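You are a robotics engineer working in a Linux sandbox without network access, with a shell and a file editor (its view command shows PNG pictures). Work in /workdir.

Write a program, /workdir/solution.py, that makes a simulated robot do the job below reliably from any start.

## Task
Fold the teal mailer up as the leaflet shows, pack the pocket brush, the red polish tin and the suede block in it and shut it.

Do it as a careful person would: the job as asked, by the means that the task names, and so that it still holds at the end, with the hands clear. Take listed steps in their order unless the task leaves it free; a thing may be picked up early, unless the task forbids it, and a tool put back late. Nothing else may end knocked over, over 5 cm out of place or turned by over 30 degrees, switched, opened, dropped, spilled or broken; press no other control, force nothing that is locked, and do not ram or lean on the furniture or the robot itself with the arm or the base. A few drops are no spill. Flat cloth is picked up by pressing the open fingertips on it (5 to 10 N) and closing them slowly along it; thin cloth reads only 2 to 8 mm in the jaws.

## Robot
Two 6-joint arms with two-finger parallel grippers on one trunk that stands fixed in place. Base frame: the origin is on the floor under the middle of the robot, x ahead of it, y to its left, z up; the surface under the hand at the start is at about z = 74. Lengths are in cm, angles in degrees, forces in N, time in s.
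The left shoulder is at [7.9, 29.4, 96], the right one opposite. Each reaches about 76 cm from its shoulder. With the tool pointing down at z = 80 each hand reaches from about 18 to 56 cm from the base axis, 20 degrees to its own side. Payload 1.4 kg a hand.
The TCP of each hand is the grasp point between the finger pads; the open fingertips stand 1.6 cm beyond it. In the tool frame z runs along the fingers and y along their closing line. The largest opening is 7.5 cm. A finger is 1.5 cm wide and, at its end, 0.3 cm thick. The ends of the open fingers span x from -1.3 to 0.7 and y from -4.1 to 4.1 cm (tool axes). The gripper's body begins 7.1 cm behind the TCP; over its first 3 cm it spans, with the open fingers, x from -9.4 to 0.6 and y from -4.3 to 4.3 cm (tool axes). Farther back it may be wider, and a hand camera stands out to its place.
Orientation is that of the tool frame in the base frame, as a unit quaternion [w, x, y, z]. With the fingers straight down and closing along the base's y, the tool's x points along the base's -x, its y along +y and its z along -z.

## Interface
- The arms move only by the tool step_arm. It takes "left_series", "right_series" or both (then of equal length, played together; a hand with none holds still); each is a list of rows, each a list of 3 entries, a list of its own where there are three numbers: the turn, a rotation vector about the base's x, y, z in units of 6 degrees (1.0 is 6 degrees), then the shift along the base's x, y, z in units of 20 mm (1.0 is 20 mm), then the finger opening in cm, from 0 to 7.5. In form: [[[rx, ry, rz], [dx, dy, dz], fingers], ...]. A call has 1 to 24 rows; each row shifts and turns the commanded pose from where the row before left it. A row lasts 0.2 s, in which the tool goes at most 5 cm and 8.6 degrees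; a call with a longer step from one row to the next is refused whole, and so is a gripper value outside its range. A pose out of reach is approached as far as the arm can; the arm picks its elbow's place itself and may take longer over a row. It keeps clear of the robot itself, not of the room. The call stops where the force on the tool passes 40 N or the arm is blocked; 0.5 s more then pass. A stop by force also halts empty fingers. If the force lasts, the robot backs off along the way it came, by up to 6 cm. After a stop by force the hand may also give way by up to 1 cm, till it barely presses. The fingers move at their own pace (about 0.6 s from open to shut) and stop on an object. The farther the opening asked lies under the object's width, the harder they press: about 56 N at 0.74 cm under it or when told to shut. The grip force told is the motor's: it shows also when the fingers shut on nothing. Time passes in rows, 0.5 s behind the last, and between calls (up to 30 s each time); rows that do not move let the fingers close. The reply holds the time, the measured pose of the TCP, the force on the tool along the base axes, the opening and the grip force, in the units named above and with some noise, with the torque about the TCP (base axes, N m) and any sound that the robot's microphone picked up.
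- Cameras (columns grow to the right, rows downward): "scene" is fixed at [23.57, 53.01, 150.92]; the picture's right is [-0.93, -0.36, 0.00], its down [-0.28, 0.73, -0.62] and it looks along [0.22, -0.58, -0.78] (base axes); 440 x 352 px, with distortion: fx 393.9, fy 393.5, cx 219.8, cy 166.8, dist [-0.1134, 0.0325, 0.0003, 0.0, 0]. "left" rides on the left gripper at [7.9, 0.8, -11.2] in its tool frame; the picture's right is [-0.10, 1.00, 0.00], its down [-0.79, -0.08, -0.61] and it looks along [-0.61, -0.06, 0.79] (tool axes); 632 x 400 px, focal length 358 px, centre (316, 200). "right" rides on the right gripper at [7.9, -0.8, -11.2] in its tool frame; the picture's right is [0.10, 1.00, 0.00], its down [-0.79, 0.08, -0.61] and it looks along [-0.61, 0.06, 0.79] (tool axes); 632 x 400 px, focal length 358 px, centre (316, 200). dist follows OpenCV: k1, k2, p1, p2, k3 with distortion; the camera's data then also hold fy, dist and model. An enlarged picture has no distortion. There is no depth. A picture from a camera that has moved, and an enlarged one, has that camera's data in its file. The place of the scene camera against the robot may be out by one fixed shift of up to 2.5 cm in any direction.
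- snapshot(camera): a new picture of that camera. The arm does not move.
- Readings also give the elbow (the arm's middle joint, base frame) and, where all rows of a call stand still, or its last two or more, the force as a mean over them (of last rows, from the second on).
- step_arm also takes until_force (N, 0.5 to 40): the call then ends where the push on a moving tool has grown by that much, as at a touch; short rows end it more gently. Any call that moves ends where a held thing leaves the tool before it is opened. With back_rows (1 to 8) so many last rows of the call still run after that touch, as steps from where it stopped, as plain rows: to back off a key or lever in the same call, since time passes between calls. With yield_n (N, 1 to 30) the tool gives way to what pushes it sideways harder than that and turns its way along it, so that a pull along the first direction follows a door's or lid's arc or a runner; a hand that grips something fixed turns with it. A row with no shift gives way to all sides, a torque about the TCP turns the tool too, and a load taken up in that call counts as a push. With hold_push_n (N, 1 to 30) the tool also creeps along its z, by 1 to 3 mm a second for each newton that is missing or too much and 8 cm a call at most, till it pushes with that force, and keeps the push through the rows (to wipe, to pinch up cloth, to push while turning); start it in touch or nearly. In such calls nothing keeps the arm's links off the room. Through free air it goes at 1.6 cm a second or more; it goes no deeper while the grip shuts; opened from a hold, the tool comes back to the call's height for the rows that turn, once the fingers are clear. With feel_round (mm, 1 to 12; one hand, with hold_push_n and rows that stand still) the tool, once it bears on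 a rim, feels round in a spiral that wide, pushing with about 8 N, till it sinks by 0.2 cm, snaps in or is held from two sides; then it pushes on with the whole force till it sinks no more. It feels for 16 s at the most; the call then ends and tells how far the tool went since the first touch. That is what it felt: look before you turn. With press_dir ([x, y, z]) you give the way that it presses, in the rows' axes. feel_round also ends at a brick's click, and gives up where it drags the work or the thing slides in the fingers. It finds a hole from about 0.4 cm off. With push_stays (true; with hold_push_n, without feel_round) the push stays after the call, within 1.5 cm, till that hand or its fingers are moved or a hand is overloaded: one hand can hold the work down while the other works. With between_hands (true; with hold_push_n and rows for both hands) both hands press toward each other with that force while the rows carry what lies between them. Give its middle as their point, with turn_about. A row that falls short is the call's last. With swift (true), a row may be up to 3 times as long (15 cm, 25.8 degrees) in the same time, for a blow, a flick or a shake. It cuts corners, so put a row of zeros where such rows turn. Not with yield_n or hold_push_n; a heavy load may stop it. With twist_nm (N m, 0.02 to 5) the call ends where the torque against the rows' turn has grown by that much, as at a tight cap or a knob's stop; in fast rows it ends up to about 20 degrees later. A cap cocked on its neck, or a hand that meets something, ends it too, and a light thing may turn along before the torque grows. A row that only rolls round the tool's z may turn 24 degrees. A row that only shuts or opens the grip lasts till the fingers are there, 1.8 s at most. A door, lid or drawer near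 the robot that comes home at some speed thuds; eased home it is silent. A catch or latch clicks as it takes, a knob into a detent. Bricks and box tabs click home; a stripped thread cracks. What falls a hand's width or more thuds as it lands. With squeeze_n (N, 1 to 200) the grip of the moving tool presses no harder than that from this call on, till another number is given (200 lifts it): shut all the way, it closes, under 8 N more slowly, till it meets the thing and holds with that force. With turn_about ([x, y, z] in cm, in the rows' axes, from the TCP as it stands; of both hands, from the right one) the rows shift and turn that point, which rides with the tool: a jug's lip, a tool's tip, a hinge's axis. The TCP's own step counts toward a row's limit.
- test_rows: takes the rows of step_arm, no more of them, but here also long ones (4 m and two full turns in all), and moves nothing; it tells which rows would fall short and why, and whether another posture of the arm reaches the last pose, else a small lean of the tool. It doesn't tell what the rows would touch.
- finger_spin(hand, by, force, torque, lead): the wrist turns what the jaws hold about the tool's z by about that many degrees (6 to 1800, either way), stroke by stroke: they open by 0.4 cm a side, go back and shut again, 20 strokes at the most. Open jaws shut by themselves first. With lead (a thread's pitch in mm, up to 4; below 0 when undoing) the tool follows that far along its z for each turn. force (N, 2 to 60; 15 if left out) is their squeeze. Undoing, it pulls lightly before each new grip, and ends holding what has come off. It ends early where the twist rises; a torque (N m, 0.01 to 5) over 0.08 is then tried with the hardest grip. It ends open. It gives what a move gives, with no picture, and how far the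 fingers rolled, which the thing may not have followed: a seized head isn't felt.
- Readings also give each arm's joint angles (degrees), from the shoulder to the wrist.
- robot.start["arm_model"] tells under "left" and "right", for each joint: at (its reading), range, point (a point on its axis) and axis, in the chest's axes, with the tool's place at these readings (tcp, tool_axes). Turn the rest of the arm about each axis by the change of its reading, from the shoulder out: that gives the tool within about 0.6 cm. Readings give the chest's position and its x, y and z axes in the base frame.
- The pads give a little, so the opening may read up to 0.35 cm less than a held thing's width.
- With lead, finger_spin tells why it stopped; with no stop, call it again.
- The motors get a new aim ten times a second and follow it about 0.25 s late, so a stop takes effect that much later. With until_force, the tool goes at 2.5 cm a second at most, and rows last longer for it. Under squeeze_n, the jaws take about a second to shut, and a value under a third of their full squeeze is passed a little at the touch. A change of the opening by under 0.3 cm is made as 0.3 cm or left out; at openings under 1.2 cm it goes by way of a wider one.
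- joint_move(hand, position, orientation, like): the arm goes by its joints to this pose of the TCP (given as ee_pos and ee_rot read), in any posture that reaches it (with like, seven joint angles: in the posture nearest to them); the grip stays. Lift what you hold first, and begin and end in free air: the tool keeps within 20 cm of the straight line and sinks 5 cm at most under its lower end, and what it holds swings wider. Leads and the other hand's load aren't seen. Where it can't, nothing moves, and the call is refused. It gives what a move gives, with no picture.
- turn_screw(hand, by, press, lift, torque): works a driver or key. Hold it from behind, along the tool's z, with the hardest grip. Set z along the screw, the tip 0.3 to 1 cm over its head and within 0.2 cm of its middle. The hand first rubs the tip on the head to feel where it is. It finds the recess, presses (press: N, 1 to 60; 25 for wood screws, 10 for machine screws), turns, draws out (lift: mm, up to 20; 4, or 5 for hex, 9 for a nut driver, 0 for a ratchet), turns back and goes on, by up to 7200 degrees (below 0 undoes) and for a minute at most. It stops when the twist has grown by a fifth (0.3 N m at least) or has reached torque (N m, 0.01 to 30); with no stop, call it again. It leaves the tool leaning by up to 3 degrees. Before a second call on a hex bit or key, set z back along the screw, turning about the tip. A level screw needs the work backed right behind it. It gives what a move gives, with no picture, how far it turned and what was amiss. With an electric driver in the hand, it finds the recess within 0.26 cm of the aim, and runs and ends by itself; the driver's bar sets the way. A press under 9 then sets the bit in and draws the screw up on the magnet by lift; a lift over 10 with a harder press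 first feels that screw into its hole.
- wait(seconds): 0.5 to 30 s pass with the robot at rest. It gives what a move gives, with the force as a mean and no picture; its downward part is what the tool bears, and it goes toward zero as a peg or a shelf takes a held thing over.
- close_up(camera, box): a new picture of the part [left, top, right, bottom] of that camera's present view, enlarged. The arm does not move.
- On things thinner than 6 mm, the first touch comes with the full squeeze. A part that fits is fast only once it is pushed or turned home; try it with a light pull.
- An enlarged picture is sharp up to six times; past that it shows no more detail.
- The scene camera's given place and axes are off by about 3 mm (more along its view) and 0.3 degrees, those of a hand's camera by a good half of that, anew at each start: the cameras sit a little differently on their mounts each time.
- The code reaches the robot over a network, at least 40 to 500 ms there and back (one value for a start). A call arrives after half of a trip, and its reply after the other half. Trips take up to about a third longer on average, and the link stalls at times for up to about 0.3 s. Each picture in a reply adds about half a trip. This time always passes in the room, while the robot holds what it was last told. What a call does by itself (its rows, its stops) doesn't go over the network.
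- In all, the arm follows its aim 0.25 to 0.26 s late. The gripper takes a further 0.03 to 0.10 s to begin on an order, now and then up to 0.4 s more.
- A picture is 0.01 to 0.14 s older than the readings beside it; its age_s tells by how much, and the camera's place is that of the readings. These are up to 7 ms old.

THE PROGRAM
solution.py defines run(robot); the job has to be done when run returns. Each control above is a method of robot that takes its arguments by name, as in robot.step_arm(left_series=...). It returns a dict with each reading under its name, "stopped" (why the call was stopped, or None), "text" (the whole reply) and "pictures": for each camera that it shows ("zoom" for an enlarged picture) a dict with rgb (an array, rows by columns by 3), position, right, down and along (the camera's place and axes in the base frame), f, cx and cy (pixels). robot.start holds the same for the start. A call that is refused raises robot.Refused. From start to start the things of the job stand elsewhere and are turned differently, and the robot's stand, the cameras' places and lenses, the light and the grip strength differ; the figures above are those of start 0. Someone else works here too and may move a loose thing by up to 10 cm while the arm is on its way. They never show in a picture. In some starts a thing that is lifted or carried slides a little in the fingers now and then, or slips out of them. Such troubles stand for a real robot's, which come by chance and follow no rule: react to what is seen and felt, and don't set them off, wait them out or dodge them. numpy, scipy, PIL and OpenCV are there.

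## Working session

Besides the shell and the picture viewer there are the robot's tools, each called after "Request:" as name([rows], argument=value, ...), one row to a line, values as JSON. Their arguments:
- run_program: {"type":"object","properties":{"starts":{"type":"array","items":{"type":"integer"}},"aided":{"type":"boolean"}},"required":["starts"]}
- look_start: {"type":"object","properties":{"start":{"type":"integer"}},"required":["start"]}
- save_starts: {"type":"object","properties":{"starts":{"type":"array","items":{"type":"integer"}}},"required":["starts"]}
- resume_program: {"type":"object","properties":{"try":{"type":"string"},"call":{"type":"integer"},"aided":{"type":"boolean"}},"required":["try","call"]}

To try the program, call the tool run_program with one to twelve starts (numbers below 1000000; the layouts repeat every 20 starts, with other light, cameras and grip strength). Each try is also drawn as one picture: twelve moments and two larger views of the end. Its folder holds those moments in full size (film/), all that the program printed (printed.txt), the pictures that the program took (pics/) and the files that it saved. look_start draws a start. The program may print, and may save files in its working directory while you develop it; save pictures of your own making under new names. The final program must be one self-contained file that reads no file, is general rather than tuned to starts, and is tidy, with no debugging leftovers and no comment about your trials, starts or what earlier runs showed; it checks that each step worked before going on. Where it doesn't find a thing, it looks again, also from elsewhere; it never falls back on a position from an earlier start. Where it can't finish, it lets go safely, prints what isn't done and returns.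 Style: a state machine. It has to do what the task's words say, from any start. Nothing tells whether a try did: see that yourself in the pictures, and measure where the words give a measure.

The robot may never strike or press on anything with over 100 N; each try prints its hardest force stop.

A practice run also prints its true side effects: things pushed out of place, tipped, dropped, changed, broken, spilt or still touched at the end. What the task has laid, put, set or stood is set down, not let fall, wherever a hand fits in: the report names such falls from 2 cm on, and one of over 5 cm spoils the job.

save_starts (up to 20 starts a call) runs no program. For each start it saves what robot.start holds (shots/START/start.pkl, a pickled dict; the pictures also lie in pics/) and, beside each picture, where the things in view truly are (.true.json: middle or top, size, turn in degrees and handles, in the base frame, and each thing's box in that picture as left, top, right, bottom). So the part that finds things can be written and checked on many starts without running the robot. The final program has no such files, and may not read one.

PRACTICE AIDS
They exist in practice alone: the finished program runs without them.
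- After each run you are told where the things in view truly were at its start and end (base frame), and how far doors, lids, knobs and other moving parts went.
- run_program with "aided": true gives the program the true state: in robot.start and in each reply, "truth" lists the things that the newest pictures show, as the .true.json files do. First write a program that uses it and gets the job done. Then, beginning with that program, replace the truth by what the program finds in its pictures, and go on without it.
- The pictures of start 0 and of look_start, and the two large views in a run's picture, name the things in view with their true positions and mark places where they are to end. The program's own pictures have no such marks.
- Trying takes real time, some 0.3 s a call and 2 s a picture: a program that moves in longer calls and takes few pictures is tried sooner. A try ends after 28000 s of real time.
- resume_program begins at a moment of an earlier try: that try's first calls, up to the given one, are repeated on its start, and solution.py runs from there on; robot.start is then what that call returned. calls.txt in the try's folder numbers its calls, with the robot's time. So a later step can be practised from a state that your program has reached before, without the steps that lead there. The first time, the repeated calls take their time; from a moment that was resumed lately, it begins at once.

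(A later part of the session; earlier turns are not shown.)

Request:
run_program(starts=[35,37,38,39,42,43,46,47,48,50,51,52], aided=true)

```text
start 35: the program ran to its end; ended at 1187 s after 635 calls; force stops 0; side effects: none; picture: runs/092_start35/film.png
truly, at the start (base frame, cm): teal mailer middle [28.8, 16.2, 74.1], turned -67.0 degrees; pocket brush middle [41.8, 24.8, 75.2], turned -42.0 degrees; teal mailer inside top [29.1, 16.3, 74.2], turned -67.0 degrees; red polish tin middle [40.1, -27.6, 74.9], turned 58.0 degrees; suede block middle [27.5, -27.5, 74.9], turned 34.0 degrees; teal mailer back wall middle [35.6, 19.1, 74.1], turned to -0.0 degrees (shut 90.0, open 0.0); teal mailer right back ear middle [39.3, 9.9, 74.1], turned to 0.0 degrees (shut 90.0, open 0.0); teal mailer lid middle [42.4, 21.9, 74.1], turned to -0.0 degrees (shut 90.0, open 0.0); teal mailer right lid wing middle [46.1, 13.5, 74.1], turned to 0.0 degrees (shut 90.0, open 0.0); teal mailer right outer wall middle [32.9, 6.3, 74.1], turned to -0.0 degrees (shut 90.0, open 0.0); teal mailer left back ear middle [31.6, 28.2, 74.1], turned to 0.0 degrees (shut 90.0, open 0.0); teal mailer right wall top middle [34.0, 3.7, 74.1], turned to -0.0 degrees (shut 90.0, open 0.0); teal mailer left lid wing middle [38.9, 30.4, 74.1], turned to 0.0 degrees (shut 90.0, open 0.0); teal mailer front wall middle [21.9, 13.3, 74.1], turned to -0.0 degrees (shut 90.0, open 0.0); teal mailer left outer wall middle [24.6, 26.0, 74.1], turned to 0.0 degrees (shut 90.0, open 0.0); teal mailer tuck flap middle [48.8, 24.7, 74.1], turned to 0.0 degrees (shut 90.0, open 0.0)
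truly, at the end (base frame, cm): teal mailer left wall top middle [43.0, 8.4, 79.3], turned to 91.7 degrees (shut 90.0, open 0.0); teal mailer right wall top middle [42.1, -7.3, 79.3], turned to 94.0 degrees (shut 90.0, open 0.0); teal mailer left outer wall middle [43.0, 8.6, 76.7], turned to 89.5 degrees (shut 90.0, open 0.0); teal mailer right outer wall middle [42.1, -7.6, 76.7], turned to 89.5 degrees (shut 90.0, open 0.0); teal mailer left lid wing middle [42.9, 7.8, 77.2], turned to 88.8 degrees (shut 90.0, open 0.0); teal mailer right inner wall middle [42.1, -7.0, 76.7], turned to 85.2 degrees (shut 90.0, open 0.0); teal mailer right lid wing middle [42.1, -6.4, 77.2], turned to 97.9 degrees (shut 90.0, open 0.0); teal mailer front wall middle [37.7, 0.8, 76.7], turned to 89.3 degrees (shut 90.0, open 0.0); teal mailer tuck flap middle [37.9, 0.8, 76.6], turned to 88.0 degrees (shut 90.0, open 0.0); teal mailer lid middle [42.6, 0.5, 79.1], turned to 91.5 degrees (shut 90.0, open 0.0); leaflet middle [66.7, 19.4, 87.3], turned -94.0 degrees; teal mailer back wall middle [47.3, 0.3, 76.7], turned to 91.0 degrees (shut 90.0, open 0.0)
truly, parts that move: teal mailer back wall turns from 90 (shut) to 0 (open) degrees: -0 at the start, -0 to 167 on the way, 91 at the end; teal mailer right back ear turns from 90 (shut) to 0 (open) degrees: 0 at the start, -57.6 to 170 on the way, 89.4 at the end; teal mailer lid turns from 90 (shut) to 0 (open) degrees: -0 at the start, -0 to 91.5 on the way, 91.5 at the end; teal mailer right lid wing turns from 90 (shut) to 0 (open) degrees: 0 at the start, -1.2 to 172 on the way, 97.9 at the end; teal mailer right outer wall turns from 90 (shut) to 0 (open) degrees: -0 at the start, -0 to 90.5 on the way, 89.5 at the end;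 teal mailer left back ear turns from 90 (shut) to 0 (open) degrees: 0 at the start, -57.5 to 168.5 on the way, 89.4 at the end; teal mailer right wall top turns from 90 (shut) to 0 (open) degrees: -0 at the start, -0 to 103.5 on the way, 94 at the end; teal mailer left lid wing turns from 90 (shut) to 0 (open) degrees: 0 at the start, -1.5 to 172 on the way, 88.8 at the end

start 37: the program ran to its end; ended at 1205 s after 562 calls; force stops 0; side effects: none; picture: runs/092_start37/film.png
truly, at the start (base frame, cm): teal mailer middle [39.2, -1.1, 74.1], turned 106.0 degrees; pocket brush middle [40.6, 28.8, 75.0], turned -20.0 degrees; teal mailer inside top [38.8, -1.2, 74.2], turned 106.0 degrees; red polish tin middle [34.2, -28.9, 74.9], turned 92.0 degrees; suede block middle [45.6, -26.2, 74.9], turned -125.0 degrees; teal mailer right back ear middle [29.4, 6.4, 74.1], turned to 0.0 degrees (shut 90.0, open 0.0); teal mailer right lid wing middle [22.3, 3.5, 74.1], turned to 0.0 degrees (shut 90.0, open 0.0); teal mailer back wall middle [32.0, -3.2, 74.1], turned to -0.0 degrees (shut 90.0, open 0.0); teal mailer lid middle [25.0, -5.2, 74.1], turned to -0.0 degrees (shut 90.0, open 0.0); teal mailer right outer wall middle [36.2, 9.1, 74.1], turned to -0.0 degrees (shut 90.0, open 0.0); teal mailer right wall top middle [35.4, 11.9, 74.1], turned to -0.0 degrees (shut 90.0, open 0.0); teal mailer left lid wing middle [27.4, -14.1, 74.1], turned to 0.0 degrees (shut 90.0, open 0.0); teal mailer left back ear middle [34.9, -12.7, 74.1], turned to 0.0 degrees (shut 90.0, open 0.0); teal mailer right inner wall middle [34.6, 14.5, 74.1], turned to -0.0 degrees (shut 90.0, open 0.0); teal mailer left inner wall middle [43.7, -16.8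, 74.1], turned to -0.0 degrees (shut 90.0, open 0.0); teal mailer left wall top middle [42.9, -14.1, 74.1], turned to -0.0 degrees (shut 90.0, open 0.0)
truly, at the end (base frame, cm): teal mailer left wall top middle [42.7, 7.7, 79.3], turned to 89.5 degrees (shut 90.0, open 0.0); teal mailer right wall top middle [42.6, -8.1, 79.3], turned to 90.2 degrees (shut 90.0, open 0.0); teal mailer left outer wall middle [42.7, 7.9, 76.7], turned to 89.5 degrees (shut 90.0, open 0.0); teal mailer right outer wall middle [42.6, -8.3, 76.7], turned to 89.5 degrees (shut 90.0, open 0.0); teal mailer left lid wing middle [42.6, 6.9, 77.2], turned to 94.6 degrees (shut 90.0, open 0.0); teal mailer right inner wall middle [42.6, -7.8, 76.8], turned to 89.0 degrees (shut 90.0, open 0.0); teal mailer right lid wing middle [42.6, -7.2, 77.2], turned to 96.3 degrees (shut 90.0, open 0.0); teal mailer lid middle [42.6, -0.2, 79.1], turned to 91.1 degrees (shut 90.0, open 0.0); teal mailer front wall middle [37.8, -0.2, 76.7], turned to 89.0 degrees (shut 90.0, open 0.0); teal mailer tuck flap middle [38.0, -0.2, 76.6], turned to 88.5 degrees (shut 90.0, open 0.0); teal mailer back wall middle [47.4, -0.2, 76.7], turned to 91.4 degrees (shut 90.0, open 0.0)
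truly, parts that move: teal mailer right back ear turns from 90 (shut) to 0 (open) degrees: 0 at the start, -63.1 to 169.8 on the way, 89.4 at the end; teal mailer right lid wing turns from 90 (shut) to 0 (open) degrees: 0 at the start, 0 to 172 on the way, 96.3 at the end; teal mailer back wall turns from 90 (shut) to 0 (open) degrees: -0 at the start, -0 to 167.7 on the way, 91.4 at the end; teal mailer lid turns from 90 (shut) to 0 (open) degrees: -0 at the start, -3 to 91.1 on the way, 91.1 at the end; teal mailer right outer wall turns from 90 (shut) to 0 (open) degrees: -0 at the start, -0 to 90.5 on the way, 89.5 at the end; teal mailer right wall top turns from 90 (shut) to 0 (open) degrees: -0 at the start, -0 to 103.6 on the way, 90.2 at the end; teal mailer left lid wing turns from 90 (shut) to 0 (open) degrees: 0 at the start, 0 to 172 on the way, 94.6 at the end; teal mailer left back ear turns from 90 (shut) to 0 (open) degrees: 0 at the start, -63.1 to 172 on the way, 89.4 at the end

start 38: the program ran to its end; ended at 823 s after 408 calls; force stops 0; side effects: none; picture: runs/092_start38/film.png
truly, at the start (base frame, cm): teal mailer middle [44.0, -8.5, 74.1], turned -55.0 degrees; pocket brush middle [39.2, 34.0, 75.0], turned -141.0 degrees; teal mailer inside top [44.3, -8.3, 74.2], turned -55.0 degrees; red polish tin middle [59.6, -31.8, 74.9], turned 62.0 degrees; suede block middle [59.2, -13.0, 75.0], turned 78.0 degrees; teal mailer left inner wall middle [34.7, 4.9, 74.1], turned to -0.0 degrees (shut 90.0, open 0.0); teal mailer left wall top middle [36.3, 2.6, 74.1], turned to -0.0 degrees (shut 90.0, open 0.0); teal mailer left outer wall middle [37.9, 0.3, 74.1], turned to -0.0 degrees (shut 90.0, open 0.0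); teal mailer front wall middle [37.9, -12.7, 74.1], turned to -0.0 degrees (shut 90.0, open 0.0); teal mailer left back ear middle [44.3, 3.8, 74.1], turned to 0.0 degrees (shut 90.0, open 0.0); teal mailer left front ear middle [32.3, -4.5, 74.1], turned to -0.0 degrees (shut 90.0, open 0.0); teal mailer right front ear middle [43.6, -20.8, 74.1], turned to -0.0 degrees (shut 90.0, open 0.0); teal mailer left lid wing middle [51.0, 7.5, 74.1], turned to 0.0 degrees (shut 90.0, open 0.0); teal mailer right outer wall middle [50.0, -17.3, 74.1], turned to 0.0 degrees (shut 90.0, open 0.0); teal mailer right wall top middle [51.7, -19.6, 74.1], turned to 0.0 degrees (shut 90.0, open 0.0); teal mailer right inner wall middle [53.2, -21.9, 74.1], turned to 0.0 degrees (shut 90.0, open 0.0)
truly, at the end (base frame, cm): teal mailer middle [41.9, -0.2, 74.1], turned -92.0 degrees; teal mailer inside top [42.3, -0.2, 74.2], turned -92.0 degrees; red polish tin middle [59.6, -31.8, 74.9], turned 62.0 degrees; suede block middle [47.8, -37.2, 74.9], turned 88.0 degrees; teal mailer right inner wall middle [41.3, -15.5, 77.0], turned to -0.0 degrees (shut 90.0, open 0.0); teal mailer right wall top middle [41.4, -13.6, 75.0], turned to 38.8 degrees (shut 90.0, open 0.0); teal mailer right lid wing middle [46.4, -9.6, 84.2], turned to -0.8 degrees (shut 90.0, open 0.0); teal mailer left lid wing middle [47.0, 8.8, 84.2], turned to 1.1 degrees (shut 90.0, open 0.0); teal mailer left wall top middle [42.1, 7.6, 79.3], turned to 94.6 degrees (shut 90.0, open 0.0); teal mailer right outer wall middle [41.5, -10.9, 74.5], turned to 7.9 degrees (shut 90.0, open 0.0); teal mailer right front ear middle [38.7, -8.1, 76.6], turned to 86.2 degrees (shut 90.0, open 0.0); teal mailer left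 outer wall middle [42.2, 7.9, 76.7], turned to 89.5 degrees (shut 90.0, open 0.0); teal mailer left inner wall middle [42.1, 7.4, 76.7], turned to 84.6 degrees (shut 90.0, open 0.0); teal mailer right back ear middle [44.3, -8.3, 76.5], turned to 85.3 degrees (shut 90.0, open 0.0); teal mailer tuck flap middle [46.8, -0.4, 91.1], turned to -0.3 degrees (shut 90.0, open 0.0); teal mailer front wall middle [36.9, -0.1, 76.7], turned to 87.0 degrees (shut 90.0, open 0.0)
truly, parts that move: teal mailer left inner wall turns from 90 (shut) to 0 (open) degrees: -0 at the start, -0 to 103.1 on the way, 84.6 at the end; teal mailer left wall top turns from 90 (shut) to 0 (open) degrees: -0 at the start, -0 to 102.9 on the way, 94.6 at the end; teal mailer left outer wall turns from 90 (shut) to 0 (open) degrees: -0 at the start, -0 to 90.5 on the way, 89.5 at the end; teal mailer front wall turns from 90 (shut) to 0 (open) degrees: -0 at the start, -0 to 90.7 on the way, 87 at the end; teal mailer left back ear turns from 90 (shut) to 0 (open) degrees: 0 at the start, -60.1 to 172 on the way, 89.4 at the end; teal mailer left front ear turns from 90 (shut) to 0 (open) degrees: -0 at the start, -0 to 169.3 on the way, 89.4 at the end; teal mailer right front ear turns from 90 (shut) to 0 (open) degrees: -0 at the start, -0 to 168.2 on the way, 86.2 at the end; teal mailer left lid wing turns from 90 (shut) to 0 (open) degrees: 0 at the start, -0.7 to 1.2 on the way, 1.1 at the end

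start 39: the program ran to its end; ended at 1084 s after 534 calls; force stops 0; side effects: none; picture: runs/092_start39/film.png
truly, at the start (base frame, cm): teal mailer middle [34.8, 20.3, 74.1], turned -125.0 degrees; pocket brush middle [61.3, 28.5, 75.0], turned 155.0 degrees; teal mailer inside top [35.1, 20.0, 74.2], turned -125.0 degrees; red polish tin middle [32.7, -30.7, 74.9], turned 1.0 degrees; suede block middle [49.4, -18.1, 74.9], turned 114.0 degrees; teal mailer back wall middle [40.9, 16.0, 74.1], turned to -0.0 degrees (shut 90.0, open 0.0); teal mailer front wall middle [28.7, 24.5, 74.1], turned to 0.0 degrees (shut 90.0, open 0.0); teal mailer right outer wall middle [28.7, 11.5, 74.1], turned to -0.0 degrees (shut 90.0, open 0.0); teal mailer right back ear middle [35.1, 8.0, 74.1], turned to 0.0 degrees (shut 90.0, open 0.0); teal mailer left outer wall middle [40.9, 29.0, 74.1], turned to -0.0 degrees (shut 90.0, open 0.0); teal mailer right front ear middle [23.1, 16.3, 74.1], turned to -0.0 degrees (shut 90.0, open 0.0); teal mailer right wall top middle [27.1, 9.1, 74.1], turned to -0.0 degrees (shut 90.0, open 0.0); teal mailer left back ear middle [46.4, 24.3, 74.1], turned to 0.0 degrees (shut 90.0, open 0.0); teal mailer left front ear middle [34.5, 32.6, 74.1], turned to -0.0 degrees (shut 90.0, open 0.0); teal mailer lid middle [46.9, 11.8, 74.1], turned to -0.0 degrees (shut 90.0, open 0.0); teal mailer left wall top middle [42.5, 31.4, 74.1], turned to -0.0 degrees (shut 90.0, open 0.0)
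truly, at the end (base frame, cm): teal mailer right wall top middle [41.6, -8.6, 79.3], turned to 94.6 degrees (shut 90.0, open 0.0); teal mailer left wall top middle [42.6, 7.1, 79.3], turned to 91.7 degrees (shut 90.0, open 0.0); teal mailer right outer wall middle [41.6, -8.8, 76.7], turned to 89.5 degrees (shut 90.0, open 0.0); teal mailer right inner wall middle [41.6, -8.3, 76.7], turned to 84.6 degrees (shut 90.0, open 0.0); teal mailer right lid wing middle [41.6, -7.7, 77.2], turned to 97.9 degrees (shut 90.0, open 0.0); teal mailer left outer wall middle [42.6, 7.3, 76.7], turned to 89.5 degrees (shut 90.0, open 0.0); teal mailer left lid wing middle [42.5, 6.5, 77.2], turned to 89.3 degrees (shut 90.0, open 0.0); teal mailer left inner wall middle [42.6, 6.8, 76.8], turned to 87.4 degrees (shut 90.0, open 0.0); teal mailer lid middle [42.1, -0.7, 79.1], turned to 91.2 degrees (shut 90.0, open 0.0); teal mailer front wall middle [37.2, -0.4, 76.7], turned to 89.2 degrees (shut 90.0, open 0.0); teal mailer tuck flap middle [37.4, -0.4, 76.6], turned to 88.3 degrees (shut 90.0, open 0.0); teal mailer back wall middle [46.9, -1.1, 76.7], turned to 91.3 degrees (shut 90.0, open 0.0)
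truly, parts that move: teal mailer back wall turns from 90 (shut) to 0 (open) degrees: -0 at the start, -0 to 167.6 on the way, 91.3 at the end; teal mailer front wall turns from 90 (shut) to 0 (open) degrees: 0 at the start, 0 to 91.2 on the way, 89.2 at the end; teal mailer right outer wall turns from 90 (shut) to 0 (open) degrees: -0 at the start, -0 to 90.4 on the way, 89.5 at the end; teal mailer right back ear turns from 90 (shut) to 0 (open) degrees: 0 at the start, -74.2 to 169.2 on the way, 89.4 at the end; teal mailer left outer wall turns from 90 (shut) to 0 (open) degrees: -0 at the start, -0 to 90.5 on the way, 89.5 at the end; teal mailer right front ear turns from 90 (shut) to 0 (open) degrees: -0 at the start, -0 to 171.4 on the way, 89.4 at the end; teal mailer right wall top turns from 90 (shut) to 0 (open) degrees: -0 at the start, -0 to 100.6 on the way, 94.6 at the end; teal mailer left back ear turns from 90 (shut) to 0 (open) degrees: 0 at the start, -74.2 to 172 on the way, 89.4 at the end

start 42: the program ran to its end; ended at 1223 s after 601 calls; force stops 0; side effects: none; picture: runs/092_start42/film.png
truly, at the start (base frame, cm): teal mailer middle [27.7, 1.3, 74.1], turned -120.0 degrees; pocket brush middle [59.6, 28.2, 75.0], turned -168.0 degrees; teal mailer inside top [28.0, 1.1, 74.2], turned -120.0 degrees; red polish tin middle [56.0, -24.0, 74.9], turned 126.0 degrees; suede block middle [38.0, -26.0, 74.9], turned -173.0 degrees; teal mailer right back ear middle [29.0, -11.0, 74.1], turned to 0.0 degrees (shut 90.0, open 0.0); teal mailer left outer wall middle [33.0, 10.5, 74.1], turned to -0.0 degrees (shut 90.0, open 0.0); teal mailer left wall top middle [34.4, 13.0, 74.1], turned to -0.0 degrees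 (shut 90.0, open 0.0); teal mailer right lid wing middle [36.0, -14.1, 74.1], turned to 0.0 degrees (shut 90.0, open 0.0); teal mailer left front ear middle [26.3, 13.5, 74.1], turned to -0.0 degrees (shut 90.0, open 0.0); teal mailer left inner wall middle [35.8, 15.4, 74.1], turned to -0.0 degrees (shut 90.0, open 0.0); teal mailer left back ear middle [38.9, 6.2, 74.1], turned to 0.0 degrees (shut 90.0, open 0.0); teal mailer right outer wall middle [22.3, -8.0, 74.1], turned to -0.0 degrees (shut 90.0, open 0.0); teal mailer right wall top middle [20.9, -10.5, 74.1], turned to -0.0 degrees (shut 90.0, open 0.0); teal mailer back wall middle [34.1, -2.5, 74.1], turned to -0.0 degrees (shut 90.0, open 0.0); teal mailer right inner wall middle [19.5, -12.8, 74.1], turned to -0.0 degrees (shut 90.0, open 0.0)
truly, at the end (base frame, cm): teal mailer middle [58.8, -2.2, 74.1], turned -88.0 degrees; pocket brush middle [58.0, 2.6, 75.2], turned -94.0 degrees; teal mailer inside top [59.2, -2.2, 74.2], turned -88.0 degrees; red polish tin middle [57.3, -1.9, 75.1], turned 146.0 degrees; suede block middle [57.6, -7.1, 75.1], turned -88.0 degrees; teal mailer right lid wing middle [58.7, -9.5, 80.5], turned to 88.7 degrees (shut 90.0, open 0.0); teal mailer right wall top middle [59.1, -10.1, 79.3], turned to 89.9 degrees (shut 90.0, open 0.0); teal mailer tuck flap middle [53.7, -2.4, 83.8], turned to 59.0 degrees (shut 90.0, open 0.0); teal mailer right outer wall middle [59.1, -10.3, 76.7], turned to 89.5 degrees (shut 90.0, open 0.0); teal mailer right inner wall middle [59.1, -9.8, 76.8], turned to 89.3 degrees (shut 90.0, open 0.0); teal mailer left lid wing middle [58.2, 5.0, 80.5], turned to 89.4 degrees (shut 90.0, open 0.0); teal mailer left wall top middle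 [58.5, 5.6, 79.3], turned to 93.1 degrees (shut 90.0, open 0.0); teal mailer front wall middle [54.0, -2.4, 76.7], turned to 90.7 degrees (shut 90.0, open 0.0); teal mailer left outer wall middle [58.5, 5.9, 76.7], turned to 89.5 degrees (shut 90.0, open 0.0); teal mailer left inner wall middle [58.6, 5.4, 76.7], turned to 86.1 degrees (shut 90.0, open 0.0); teal mailer lid middle [59.7, -2.2, 82.0], turned to 53.7 degrees (shut 90.0, open 0.0)
truly, parts that move: teal mailer right back ear turns from 90 (shut) to 0 (open) degrees: 0 at the start, -46.4 to 170.8 on the way, 89.4 at the end; teal mailer left outer wall turns from 90 (shut) to 0 (open) degrees: -0 at the start, -0 to 90.5 on the way, 89.5 at the end; teal mailer left wall top turns from 90 (shut) to 0 (open) degrees: -0 at the start, -0.1 to 102.9 on the way, 93.1 at the end; teal mailer right lid wing turns from 90 (shut) to 0 (open) degrees: 0 at the start, 0 to 172 on the way, 88.7 at the end; teal mailer left front ear turns from 90 (shut) to 0 (open) degrees: -0 at the start, -0 to 169.3 on the way, 89.4 at the end; teal mailer left inner wall turns from 90 (shut) to 0 (open) degrees: -0 at the start, -0 to 106.9 on the way, 86.1 at the end; teal mailer left back ear turns from 90 (shut) to 0 (open) degrees: 0 at the start, -46.3 to 172 on the way, 89.4 at the end; teal mailer right outer wall turns from 90 (shut) to 0 (open) degrees: -0 at the start, -0 to 90.5 on the way, 89.5 at the end

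start 43: the program ran to its end; ended at 794 s after 377 calls; force stops 0; side effects: none; picture: runs/092_start43/film.png
truly, at the start (base frame, cm): teal mailer middle [28.2, -7.1, 74.1], turned -118.0 degrees; pocket brush middle [50.3, 16.8, 75.0], turned -76.0 degrees; teal mailer inside top [28.6, -7.3, 74.2], turned -118.0 degrees; red polish tin middle [56.4, -25.9, 74.9], turned -63.0 degrees; suede block middle [43.7, -28.9, 74.9], turned 125.0 degrees; teal mailer right lid wing middle [37.1, -22.2, 74.1], turned to 0.0 degrees (shut 90.0, open 0.0); teal mailer left front ear middle [26.4, 5.1, 74.1], turned to -0.0 degrees (shut 90.0, open 0.0); teal mailer right back ear middle [30.0, -19.3, 74.1], turned to 0.0 degrees (shut 90.0, open 0.0); teal mailer left outer wall middle [33.2, 2.3, 74.1], turned to -0.0 degrees (shut 90.0, open 0.0); teal mailer left wall top middle [34.6, 4.9, 74.1], turned to -0.0 degrees (shut 90.0, open 0.0); teal mailer left inner wall middle [35.9, 7.3, 74.1], turned to -0.0 degrees (shut 90.0, open 0.0); teal mailer front wall middle [21.7, -3.6, 74.1], turned to 0.0 degrees (shut 90.0, open 0.0); teal mailer tuck flap middle [47.5, -17.3, 74.1], turned to -0.0 degrees (shut 90.0, open 0.0); teal mailer lid middle [41.3, -14.0, 74.1], turned to -0.0 degrees (shut 90.0, open 0.0); teal mailer left back ear middle [39.3, -1.7, 74.1], turned to 0.0 degrees (shut 90.0, open 0.0); teal mailer right inner wall middle [20.6, -21.5, 74.1], turned to -0.0 degrees (shut 90.0, open 0.0)
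truly, at the end (base frame, cm): teal mailer middle [43.8, -0.1, 74.1], turned -89.0 degrees; pocket brush middle [59.4, 29.2, 75.0], turned -119.0 degrees; teal mailer inside top [44.2, -0.1, 74.2], turned -89.0 degrees; red polish tin middle [59.3, -34.0, 74.9], turned -27.0 degrees; suede block middle [44.5, -37.0, 74.9], turned 90.0 degrees; teal mailer left inner wall middle [43.4, 16.1, 74.2], turned to 0.0 degrees (shut 90.0, open 0.0); teal mailer right wall top middle [44.1, -11.5, 78.4], turned to 35.2 degrees (shut 90.0, open 0.0); teal mailer left wall top middle [43.5, 13.4, 74.2], turned to -0.1 degrees (shut 90.0, open 0.0); teal mailer right inner wall middle [44.0, -9.1, 79.5], turned to 74.0 degrees (shut 90.0, open 0.0); teal mailer right front ear middle [39.2, -8.3, 77.3], turned to 84.5 degrees (shut 90.0, open 0.0); teal mailer left lid wing middle [48.9, 9.1, 84.0], turned to -1.3 degrees (shut 90.0, open 0.0); teal mailer right lid wing middle [49.3, -9.2, 84.0], turned to -1.4 degrees (shut 90.0, open 0.0); teal mailer left front ear middle [38.8, 7.6, 77.3], turned to 88.4 degrees (shut 90.0, open 0.0); teal mailer right outer wall middle [44.0, -9.8, 76.2], turned to 51.6 degrees (shut 90.0, open 0.0); teal mailer left outer wall middle [43.6, 10.6, 74.1], turned to 0.6 degrees (shut 90.0, open 0.0); teal mailer right back ear middle [47.3, -8.0, 76.9], turned to 86.1 degrees (shut 90.0, open 0.0)
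truly, parts that move: teal mailer right lid wing turns from 90 (shut) to 0 (open) degrees: 0 at the start, -1.6 to 0.8 on the way, -1.4 at the end; teal mailer left front ear turns from 90 (shut) to 0 (open) degrees: -0 at the start, -0 to 171.9 on the way, 88.4 at the end; teal mailer right back ear turns from 90 (shut) to 0 (open) degrees: 0 at the start, -56 to 167.6 on the way, 86.1 at the end; teal mailer left outer wall turns from 90 (shut) to 0 (open) degrees: -0 at the start, -0 to 2 on the way, 0.6 at the end; teal mailer left wall top turns from 90 (shut) to 0 (open) degrees: -0 at the start, -0.1 to -0 on the way, -0.1 at the end; teal mailer left inner wall turns from 90 (shut) to 0 (open) degrees: -0 at the start, -0 to 0.1 on the way, 0 at the end; teal mailer front wall turns from 90 (shut) to 0 (open) degrees: 0 at the start, 0 to 90.9 on the way, 49.8 at the end; teal mailer tuck flap turns from 90 (shut) to 0 (open) degrees: -0 at the start, -0 to 2 on the way, -0 at the end

start 46: the program ran to its end; ended at 1075 s after 575 calls; force stops 0; side effects: none; picture: runs/092_start46/film.png
truly, at the start (base frame, cm): teal mailer middle [33.6, 7.1, 74.1], turned -150.0 degrees; pocket brush middle [40.5, 40.7, 75.0], turned 95.0 degrees; teal mailer inside top [33.8, 6.7, 74.2], turned -150.0 degrees; red polish tin middle [40.3, -29.8, 74.9], turned -51.0 degrees; suede block middle [42.9, -21.3, 74.9], turned 6.0 degrees; teal mailer right lid wing middle [33.1, -10.4, 74.1], turned to 0.0 degrees (shut 90.0, open 0.0); teal mailer right back ear middle [28.6, -4.2, 74.1], turned to 0.0 degrees (shut 90.0, open 0.0); teal mailer lid middle [41.0, -5.7, 74.1], turned to -0.0 degrees (shut 90.0, open 0.0); teal mailer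 back wall middle [37.3, 0.6, 74.1], turned to -0.0 degrees (shut 90.0, open 0.0); teal mailer front wall middle [29.8, 13.5, 74.1], turned to 0.0 degrees (shut 90.0, open 0.0); teal mailer right outer wall middle [24.3, 1.7, 74.1], turned to -0.0 degrees (shut 90.0, open 0.0); teal mailer tuck flap middle [44.5, -11.8, 74.1], turned to -0.0 degrees (shut 90.0, open 0.0); teal mailer right wall top middle [21.9, 0.3, 74.1], turned to -0.0 degrees (shut 90.0, open 0.0); teal mailer left front ear middle [38.5, 18.3, 74.1], turned to -0.0 degrees (shut 90.0, open 0.0); teal mailer right inner wall middle [19.5, -1.1, 74.1], turned to -0.0 degrees (shut 90.0, open 0.0); teal mailer right front ear middle [21.3, 8.4, 74.1], turned to -0.0 degrees (shut 90.0, open 0.0)
truly, at the end (base frame, cm): teal mailer middle [42.2, -0.2, 74.1], turned -92.0 degrees; teal mailer left wall top middle [42.5, 7.7, 79.3], turned to 91.7 degrees (shut 90.0, open 0.0); teal mailer right wall top middle [42.0, -8.1, 79.3], turned to 90.8 degrees (shut 90.0, open 0.0); teal mailer left outer wall middle [42.5, 7.9, 76.7], turned to 89.5 degrees (shut 90.0, open 0.0); teal mailer left lid wing middle [42.4, 7.1, 77.2], turned to 88.8 degrees (shut 90.0, open 0.0); teal mailer left inner wall middle [42.5, 7.4, 76.8], turned to 87.5 degrees (shut 90.0, open 0.0); teal mailer right outer wall middle [42.0, -8.3, 76.7], turned to 89.5 degrees (shut 90.0, open 0.0); teal mailer right inner wall middle [42.0, -7.8, 76.8], turned to 88.4 degrees (shut 90.0, open 0.0); teal mailer right lid wing middle [42.0, -7.3, 77.2], turned to 93.8 degrees (shut 90.0, open 0.0); teal mailer lid middle [42.2, -0.2, 79.1], turned to 91.3 degrees (shut 90.0, open 0.0); teal mailer front wall middle [37.4, -0.1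, 76.7], turned to 89.3 degrees (shut 90.0, open 0.0); teal mailer tuck flap middle [37.6, -0.1, 76.6], turned to 88.2 degrees (shut 90.0, open 0.0); teal mailer back wall middle [47.0, -0.3, 76.7], turned to 91.2 degrees (shut 90.0, open 0.0)
truly, parts that move: teal mailer right lid wing turns from 90 (shut) to 0 (open) degrees: 0 at the start, -1.4 to 172 on the way, 93.8 at the end; teal mailer right back ear turns from 90 (shut) to 0 (open) degrees: 0 at the start, -46.2 to 171.1 on the way, 89.4 at the end; teal mailer lid turns from 90 (shut) to 0 (open) degrees: -0 at the start, -3 to 91.3 on the way, 91.3 at the end; teal mailer back wall turns from 90 (shut) to 0 (open) degrees: -0 at the start, -0 to 164.1 on the way, 91.2 at the end; teal mailer front wall turns from 90 (shut) to 0 (open) degrees: 0 at the start, 0 to 90.7 on the way, 89.3 at the end; teal mailer right outer wall turns from 90 (shut) to 0 (open) degrees: -0 at the start, -0 to 90.5 on the way, 89.5 at the end; teal mailer tuck flap turns from 90 (shut) to 0 (open) degrees: -0 at the start, -0.5 to 129.1 on the way, 88.2 at the end; teal mailer right wall top turns from 90 (shut) to 0 (open) degrees: -0 at the start, -0.1 to 103.2 on the way, 90.8 at the end

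start 47: the program ran to its end; ended at 1073 s after 562 calls; force stops 0; side effects: none; picture: runs/092_start47/film.png
truly, at the start (base frame, cm): teal mailer middle [32.3, 11.1, 74.1], turned -73.0 degrees; pocket brush middle [59.0, 40.8, 75.0], turned -9.0 degrees; teal mailer inside top [32.7, 11.2, 74.2], turned -73.0 degrees; red polish tin middle [42.6, -21.5, 74.9], turned -23.0 degrees; suede block middle [41.9, -13.3, 74.9], turned -69.0 degrees; teal mailer left back ear middle [36.4, 22.7, 74.1], turned to 0.0 degrees (shut 90.0, open 0.0); teal mailer right inner wall middle [37.0, -4.5, 74.1], turned to -0.0 degrees (shut 90.0, open 0.0); teal mailer right wall top middle [36.2, -1.8, 74.1], turned to -0.0 degrees (shut 90.0, open 0.0); teal mailer left lid wing middle [44.0, 24.2, 74.1], turned to 0.0 degrees (shut 90.0, open 0.0); teal mailer right front ear middle [28.2, -0.5, 74.1], turned to -0.0 degrees (shut 90.0, open 0.0); teal mailer left outer wall middle [29.2, 21.4, 74.1], turned to -0.0 degrees (shut 90.0, open 0.0); teal mailer left wall top middle [28.4, 24.1, 74.1], turned to -0.0 degrees (shut 90.0, open 0.0); teal mailer right outer wall middle [35.4, 0.9, 74.1], turned to -0.0 degrees (shut 90.0, open 0.0); teal mailer left inner wall middle [27.6, 26.7, 74.1], turned to -0.0 degrees (shut 90.0, open 0.0); teal mailer back wall middle [39.5, 13.3, 74.1], turned to -0.0 degrees (shut 90.0, open 0.0); teal mailer lid middle [46.5, 15.4, 74.1], turned to -0.0 degrees (shut 90.0, open 0.0)
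truly, at the end (base frame, cm): teal mailer right wall top middle [43.4, -7.9, 79.3], turned to 96.7 degrees (shut 90.0, open 0.0); teal mailer left wall top middle [44.2, 7.8, 79.3], turned to 89.6 degrees (shut 90.0, open 0.0); teal mailer right outer wall middle [43.4, -8.1, 76.7], turned to 89.5 degrees (shut 90.0, open 0.0); teal mailer right inner wall middle [43.4, -7.6, 76.7], turned to 82.5 degrees (shut 90.0, open 0.0); teal mailer right lid wing middle [43.4, -7.0, 77.2], turned to 97.9 degrees (shut 90.0, open 0.0); teal mailer left outer wall middle [44.2, 8.1, 76.7], turned to 89.5 degrees (shut 90.0, open 0.0); teal mailer left lid wing middle [44.1, 7.3, 77.2], turned to 88.8 degrees (shut 90.0, open 0.0); teal mailer left inner wall middle [44.2, 7.6, 76.8], turned to 89.6 degrees (shut 90.0, open 0.0); teal mailer lid middle [43.8, 0.0, 79.1], turned to 91.2 degrees (shut 90.0, open 0.0); teal mailer front wall middle [38.9, 0.2, 76.7], turned to 89.2 degrees (shut 90.0, open 0.0); teal mailer tuck flap middle [39.1, 0.2, 76.6], turned to 88.3 degrees (shut 90.0, open 0.0); teal mailer back wall middle [48.6, -0.3, 76.7], turned to 91.3 degrees (shut 90.0, open 0.0); leaflet middle [67.5, 10.9, 87.3], turned -91.0 degrees
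truly, parts that move: teal mailer left back ear turns from 90 (shut) to 0 (open) degrees: 0 at the start, -45.9 to 163.9 on the way, 89.4 at the end; teal mailer right inner wall turns from 90 (shut) to 0 (open) degrees: -0 at the start, -0.1 to 106.6 on the way, 82.5 at the end; teal mailer right wall top turns from 90 (shut) to 0 (open) degrees: -0 at the start, -0 to 103.6 on the way, 96.7 at the end; teal mailer left lid wing turns from 90 (shut) to 0 (open) degrees: 0 at the start, -1.5 to 172 on the way, 88.8 at the end; teal mailer right front ear turns from 90 (shut) to 0 (open) degrees: -0 at the start, -0 to 169.2 on the way, 89.4 at the end; teal mailer left outer wall turns from 90 (shut) to 0 (open) degrees: -0 at the start, -0 to 90.5 on the way, 89.5 at the end; teal mailer left wall top turns from 90 (shut) to 0 (open) degrees: -0 at the start, -0 to 96 on the way, 89.6 at the end; teal mailer right outer wall turns from 90 (shut) to 0 (open) degrees: -0 at the start, -0 to 90.5 on the way, 89.5 at the end

start 48: the program ran to its end; ended at 1045 s after 538 calls; force stops 0; side effects: none; picture: runs/092_start48/film.png
truly, at the start (base frame, cm): teal mailer middle [38.0, 3.8, 74.1], turned -63.0 degrees; pocket brush middle [60.8, 28.7, 75.0], turned 73.0 degrees; teal mailer inside top [38.3, 4.0, 74.2], turned -63.0 degrees; red polish tin middle [55.6, -10.6, 74.9], turned 11.0 degrees; suede block middle [63.1, 9.1, 75.0], turned 17.0 degrees; teal mailer right front ear middle [35.9, -8.3, 74.1], turned to 0.0 degrees (shut 90.0, open 0.0); teal mailer front wall middle [31.3, 0.5, 74.1], turned to 0.0 degrees (shut 90.0, open 0.0); teal mailer right outer wall middle [42.8, -5.8, 74.1], turned to 0.0 degrees (shut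 90.0, open 0.0); teal mailer right wall top middle [44.0, -8.3, 74.1], turned to -0.0 degrees (shut 90.0, open 0.0); teal mailer right inner wall middle [45.3, -10.8, 74.1], turned to -0.0 degrees (shut 90.0, open 0.0); teal mailer left inner wall middle [30.6, 18.4, 74.1], turned to -0.0 degrees (shut 90.0, open 0.0); teal mailer left wall top middle [31.9, 15.9, 74.1], turned to -0.0 degrees (shut 90.0, open 0.0); teal mailer left outer wall middle [33.2, 13.4, 74.1], turned to -0.0 degrees (shut 90.0, open 0.0); teal mailer left front ear middle [27.0, 9.4, 74.1], turned to -0.0 degrees (shut 90.0, open 0.0); teal mailer right back ear middle [48.9, -1.8, 74.1], turned to 0.0 degrees (shut 90.0, open 0.0); teal mailer left back ear middle [40.0, 15.9, 74.1], turned to 0.0 degrees (shut 90.0, open 0.0)
truly, at the end (base frame, cm): teal mailer left wall top middle [43.8, 8.0, 79.3], turned to 93.6 degrees (shut 90.0, open 0.0); teal mailer right wall top middle [43.8, -7.8, 79.3], turned to 94.5 degrees (shut 90.0, open 0.0); teal mailer left outer wall middle [43.8, 8.2, 76.7], turned to 89.5 degrees (shut 90.0, open 0.0); teal mailer right outer wall middle [43.8, -8.0, 76.7], turned to 89.5 degrees (shut 90.0, open 0.0); teal mailer left lid wing middle [43.8, 7.4, 77.2], turned to 89.5 degrees (shut 90.0, open 0.0); teal mailer right inner wall middle [43.8, -7.5, 76.7], turned to 84.7 degrees (shut 90.0, open 0.0); teal mailer right lid wing middle [43.8, -6.9, 77.2], turned to 97.3 degrees (shut 90.0, open 0.0); teal mailer front wall middle [38.9, 0.1, 76.7], turned to 89.2 degrees (shut 90.0, open 0.0); teal mailer lid middle [43.8, 0.1, 79.1], turned to 91.2 degrees (shut 90.0, open 0.0); teal mailer tuck flap middle [39.1, 0.1, 76.6], turned to 88.3 degrees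 (shut 90.0, open 0.0); teal mailer back wall middle [48.6, 0.1, 76.7], turned to 91.3 degrees (shut 90.0, open 0.0)
truly, parts that move: teal mailer right front ear turns from 90 (shut) to 0 (open) degrees: 0 at the start, 0 to 167 on the way, 89.4 at the end; teal mailer front wall turns from 90 (shut) to 0 (open) degrees: 0 at the start, 0 to 90.7 on the way, 89.2 at the end; teal mailer right outer wall turns from 90 (shut) to 0 (open) degrees: 0 at the start, 0 to 90.5 on the way, 89.5 at the end; teal mailer right wall top turns from 90 (shut) to 0 (open) degrees: -0 at the start, -0 to 103.6 on the way, 94.5 at the end; teal mailer right inner wall turns from 90 (shut) to 0 (open) degrees: -0 at the start, -0 to 108.2 on the way, 84.7 at the end; teal mailer left inner wall turns from 90 (shut) to 0 (open) degrees: -0 at the start, -0.1 to 106.3 on the way, 85.6 at the end; teal mailer left wall top turns from 90 (shut) to 0 (open) degrees: -0 at the start, -0.1 to 103.2 on the way, 93.6 at the end; teal mailer left outer wall turns from 90 (shut) to 0 (open) degrees: -0 at the start, -0 to 90.5 on the way, 89.5 at the end

start 50: the program ran to its end; ended at 1015 s after 561 calls; force stops 0; side effects: none; picture: runs/092_start50/film.png
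truly, at the start (base frame, cm): teal mailer middle [44.6, -6.1, 74.1], turned -74.0 degrees; pocket brush middle [51.3, 19.0, 75.0], turned -58.0 degrees; teal mailer inside top [45.0, -6.0, 74.2], turned -74.0 degrees; red polish tin middle [61.0, -32.0, 74.9], turned -29.0 degrees; suede block middle [64.1, -4.0, 75.1], turned 22.0 degrees; teal mailer right front ear middle [40.3, -17.6, 74.1], turned to -0.0 degrees (shut 90.0, open 0.0); teal mailer left inner wall middle [40.1, 9.6, 74.1], turned to -0.0 degrees (shut 90.0, open 0.0); teal mailer left front ear middle [34.9, 1.5, 74.1], turned to -0.0 degrees (shut 90.0, open 0.0); teal mailer left wall top middle [40.9, 6.9, 74.1], turned to -0.0 degrees (shut 90.0, open 0.0); teal mailer left outer wall middle [41.7, 4.2, 74.1], turned to -0.0 degrees (shut 90.0, open 0.0); teal mailer front wall middle [37.5, -8.1, 74.1], turned to -0.0 degrees (shut 90.0, open 0.0); teal mailer right outer wall middle [47.5, -16.3, 74.1], turned to 0.0 degrees (shut 90.0, open 0.0); teal mailer right wall top middle [48.3, -19.1, 74.1], turned to 0.0 degrees (shut 90.0, open 0.0); teal mailer right inner wall middle [49.1, -21.7, 74.1], turned to 0.0 degrees (shut 90.0, open 0.0); teal mailer left back ear middle [48.9, 5.5, 74.1], turned to 0.0 degrees (shut 90.0, open 0.0); teal mailer right back ear middle [54.3, -13.6, 74.1], turned to 0.0 degrees (shut 90.0, open 0.0)
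truly, at the end (base frame, cm): teal mailer middle [43.2, 0.5, 74.1], turned -92.0 degrees; teal mailer right wall top middle [42.9, -7.4, 79.3], turned to 96.1 degrees (shut 90.0, open 0.0); teal mailer left wall top middle [43.5, 8.4, 79.3], turned to 94.7 degrees (shut 90.0, open 0.0); teal mailer right outer wall middle [42.9, -7.6, 76.7], turned to 89.5 degrees (shut 90.0, open 0.0); teal mailer right inner wall middle [42.9, -7.1, 76.7], turned to 83.0 degrees (shut 90.0, open 0.0); teal mailer right lid wing middle [42.8, -6.5, 77.4], turned to 97.8 degrees (shut 90.0, open 0.0); teal mailer left outer wall middle [43.5, 8.6, 76.7], turned to 89.5 degrees (shut 90.0, open 0.0); teal mailer left lid wing middle [43.4, 7.7, 77.4], turned to 90.0 degrees (shut 90.0, open 0.0); teal mailer lid middle [43.2, 0.5, 79.3], turned to 88.9 degrees (shut 90.0, open 0.0); teal mailer tuck flap middle [38.5, 0.7, 77.0], turned to 90.7 degrees (shut 90.0, open 0.0); teal mailer front wall middle [38.3, 0.7, 76.7], turned to 89.4 degrees (shut 90.0, open 0.0); teal mailer back wall middle [48.0, 0.3, 76.7], turned to 91.0 degrees (shut 90.0, open 0.0)
truly, parts that move: teal mailer right front ear turns from 90 (shut) to 0 (open) degrees: -0 at the start, -0 to 166.8 on the way, 89.4 at the end; teal mailer left inner wall turns from 90 (shut) to 0 (open) degrees: -0 at the start, -0 to 107.9 on the way, 84.5 at the end; teal mailer left front ear turns from 90 (shut) to 0 (open) degrees: -0 at the start, -0 to 171.7 on the way, 89.4 at the end; teal mailer left wall top turns from 90 (shut) to 0 (open) degrees: -0 at the start, -0 to 96.6 on the way, 94.7 at the end; teal mailer left outer wall turns from 90 (shut) to 0 (open) degrees: -0 at the start, -0 to 90.4 on the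 way, 89.5 at the end; teal mailer front wall turns from 90 (shut) to 0 (open) degrees: -0 at the start, -0 to 90.7 on the way, 89.4 at the end; teal mailer right outer wall turns from 90 (shut) to 0 (open) degrees: 0 at the start, 0 to 90.5 on the way, 89.5 at the end; teal mailer right wall top turns from 90 (shut) to 0 (open) degrees: 0 at the start, 0 to 103.5 on the way, 96.1 at the end

start 51: the program ran to its end; ended at 1112 s after 553 calls; force stops 0; side effects: none; picture: runs/092_start51/film.png
truly, at the start (base frame, cm): teal mailer middle [32.3, 2.1, 74.1], turned -106.0 degrees; pocket brush middle [47.3, 23.9, 75.0], turned 109.0 degrees; teal mailer inside top [32.7, 2.0, 74.2], turned -106.0 degrees; red polish tin middle [51.2, -19.6, 74.9], turned 28.0 degrees; suede block middle [47.0, -28.6, 74.9], turned -136.0 degrees; teal mailer left front ear middle [28.1, 13.7, 74.1], turned to -0.0 degrees (shut 90.0, open 0.0); teal mailer front wall middle [25.2, 4.2, 74.1], turned to 0.0 degrees (shut 90.0, open 0.0); teal mailer left outer wall middle [35.3, 12.4, 74.1], turned to -0.0 degrees (shut 90.0, open 0.0); teal mailer left wall top middle [36.1, 15.1, 74.1], turned to -0.0 degrees (shut 90.0, open 0.0); teal mailer left inner wall middle [36.8, 17.8, 74.1], turned to -0.0 degrees (shut 90.0, open 0.0); teal mailer left back ear middle [42.1, 9.7, 74.1], turned to 0.0 degrees (shut 90.0, open 0.0); teal mailer right front ear middle [22.6, -5.4, 74.1], turned to -0.0 degrees (shut 90.0, open 0.0); teal mailer back wall middle [39.5, 0.1, 74.1], turned to -0.0 degrees (shut 90.0, open 0.0); teal mailer right outer wall middle [29.4, -8.1, 74.1], turned to -0.0 degrees (shut 90.0, open 0.0); teal mailer right wall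 top middle [28.6, -10.9, 74.1], turned to -0.0 degrees (shut 90.0, open 0.0); teal mailer right back ear middle [36.6, -9.4, 74.1], turned to 0.0 degrees (shut 90.0, open 0.0)
truly, at the end (base frame, cm): teal mailer left wall top middle [44.4, 7.0, 79.3], turned to 92.5 degrees (shut 90.0, open 0.0); teal mailer right wall top middle [45.1, -8.7, 79.3], turned to 87.4 degrees (shut 90.0, open 0.0); teal mailer left outer wall middle [44.4, 7.2, 76.7], turned to 89.5 degrees (shut 90.0, open 0.0); teal mailer left lid wing middle [44.4, 6.4, 77.2], turned to 91.2 degrees (shut 90.0, open 0.0); teal mailer right outer wall middle [45.2, -8.9, 76.7], turned to 89.5 degrees (shut 90.0, open 0.0); teal mailer right inner wall middle [45.1, -8.4, 76.8], turned to 91.8 degrees (shut 90.0, open 0.0); teal mailer right lid wing middle [45.0, -7.8, 77.2], turned to 97.6 degrees (shut 90.0, open 0.0); teal mailer front wall middle [39.9, -1.1, 76.7], turned to 89.1 degrees (shut 90.0, open 0.0); teal mailer lid middle [44.8, -0.8, 79.1], turned to 91.1 degrees (shut 90.0, open 0.0); teal mailer tuck flap middle [40.1, -1.1, 76.6], turned to 88.4 degrees (shut 90.0, open 0.0); teal mailer back wall middle [49.5, -0.6, 76.7], turned to 91.4 degrees (shut 90.0, open 0.0)
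truly, parts that move: teal mailer left front ear turns from 90 (shut) to 0 (open) degrees: -0 at the start, -0 to 164.2 on the way, 89.4 at the end; teal mailer front wall turns from 90 (shut) to 0 (open) degrees: 0 at the start, 0 to 90.5 on the way, 89.1 at the end; teal mailer left outer wall turns from 90 (shut) to 0 (open) degrees: -0 at the start, -0 to 90.5 on the way, 89.5 at the end; teal mailer left wall top turns from 90 (shut) to 0 (open) degrees: -0 at the start, -0.1 to 103.5 on the way, 92.5 at the end; teal mailer left inner wall turns from 90 (shut) to 0 (open) degrees: -0 at the start, -0 to 107.9 on the way, 86.7 at the end; teal mailer left back ear turns from 90 (shut) to 0 (open) degrees: 0 at the start, -52.7 to 168.8 on the way, 89.4 at the end; teal mailer right front ear turns from 90 (shut) to 0 (open) degrees: -0 at the start, -0 to 164.4 on the way, 89.4 at the end; teal mailer back wall turns from 90 (shut) to 0 (open) degrees: -0 at the start, -0 to 165.6 on the way, 91.4 at the end

start 52: the program ran to its end; ended at 758 s after 371 calls; force stops 0; side effects: none; picture: runs/092_start52/film.png
truly, at the start (base frame, cm): teal mailer middle [27.0, 1.5, 74.1], turned -78.0 degrees; pocket brush middle [47.6, 36.6, 75.0], turned 73.0 degrees; teal mailer inside top [27.4, 1.6, 74.2], turned -78.0 degrees; red polish tin middle [34.4, -26.0, 74.9], turned 99.0 degrees; suede block middle [57.8, -7.2, 74.9], turned 106.0 degrees; teal mailer right wall top middle [29.9, -11.7, 74.1], turned to -0.0 degrees (shut 90.0, open 0.0); teal mailer right inner wall middle [30.5, -14.4, 74.1], turned to -0.0 degrees (shut 90.0, open 0.0); teal mailer right outer wall middle [29.3, -8.9, 74.1], turned to -0.0 degrees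 (shut 90.0, open 0.0); teal mailer left back ear middle [32.1, 12.7, 74.1], turned to 0.0 degrees (shut 90.0, open 0.0); teal mailer left lid wing middle [39.7, 13.6, 74.1], turned to 0.0 degrees (shut 90.0, open 0.0); teal mailer right back ear middle [36.2, -6.7, 74.1], turned to 0.0 degrees (shut 90.0, open 0.0); teal mailer right front ear middle [22.0, -9.7, 74.1], turned to -0.0 degrees (shut 90.0, open 0.0); teal mailer left wall top middle [24.2, 14.7, 74.1], turned to -0.0 degrees (shut 90.0, open 0.0); teal mailer left inner wall middle [23.6, 17.4, 74.1], turned to -0.0 degrees (shut 90.0, open 0.0); teal mailer left outer wall middle [24.8, 12.0, 74.1], turned to -0.0 degrees (shut 90.0, open 0.0); teal mailer right lid wing middle [43.5, -4.3, 74.1], turned to 0.0 degrees (shut 90.0, open 0.0)
truly, at the end (base frame, cm): teal mailer middle [43.6, 0.3, 74.1], turned -92.0 degrees; pocket brush middle [46.7, 38.4, 75.0], turned 91.0 degrees; teal mailer inside top [44.0, 0.3, 74.2], turned -92.0 degrees; red polish tin middle [35.5, -39.7, 74.9], turned 178.0 degrees; suede block middle [61.2, -21.4, 74.9], turned 91.0 degrees; teal mailer right inner wall middle [43.1, -15.9, 74.2], turned to 0.0 degrees (shut 90.0, open 0.0); teal mailer right wall top middle [43.2, -13.2, 74.2], turned to -0.1 degrees (shut 90.0, open 0.0); teal mailer right lid wing middle [48.9, -9.0, 84.1], turned to 0.0 degrees (shut 90.0, open 0.0); teal mailer left inner wall middle [43.9, 9.3, 79.5], turned to 74.4 degrees (shut 90.0, open 0.0); teal mailer left front ear middle [39.0, 8.5, 77.3], turned to 84.6 degrees (shut 90.0, open 0.0); teal mailer right front ear middle [38.5, -7.5, 77.3], turned to 86.7 degrees (shut 90.0, open 0.0); teal mailer left lid wing middle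 [49.3, 9.3, 84.1], turned to 2.8 degrees (shut 90.0, open 0.0); teal mailer left outer wall middle [43.9, 10.0, 76.2], turned to 51.6 degrees (shut 90.0, open 0.0); teal mailer right outer wall middle [43.3, -10.4, 74.1], turned to 0.6 degrees (shut 90.0, open 0.0); teal mailer right back ear middle [46.3, -7.7, 76.7], turned to 87.2 degrees (shut 90.0, open 0.0); teal mailer left back ear middle [46.8, 8.2, 76.7], turned to 88.3 degrees (shut 90.0, open 0.0)
truly, parts that move: teal mailer right wall top turns from 90 (shut) to 0 (open) degrees: -0 at the start, -0.1 to -0 on the way, -0.1 at the end; teal mailer right inner wall turns from 90 (shut) to 0 (open) degrees: -0 at the start, -0 to 0.1 on the way, 0 at the end; teal mailer right outer wall turns from 90 (shut) to 0 (open) degrees: -0 at the start, -0 to 1.8 on the way, 0.6 at the end; teal mailer left back ear turns from 90 (shut) to 0 (open) degrees: 0 at the start, -57.7 to 172 on the way, 88.3 at the end; teal mailer left lid wing turns from 90 (shut) to 0 (open) degrees: 0 at the start, 0 to 2.8 on the way, 2.8 at the end; teal mailer right back ear turns from 90 (shut) to 0 (open) degrees: 0 at the start, -57.8 to 171.3 on the way, 87.2 at the end; teal mailer right front ear turns from 90 (shut) to 0 (open) degrees: -0 at the start, -0 to 169.1 on the way, 86.7 at the end; teal mailer left wall top turns from 90 (shut) to 0 (open) degrees: -0 at the start, -10.5 to 64.5 on the way, 34.2 at the end
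```

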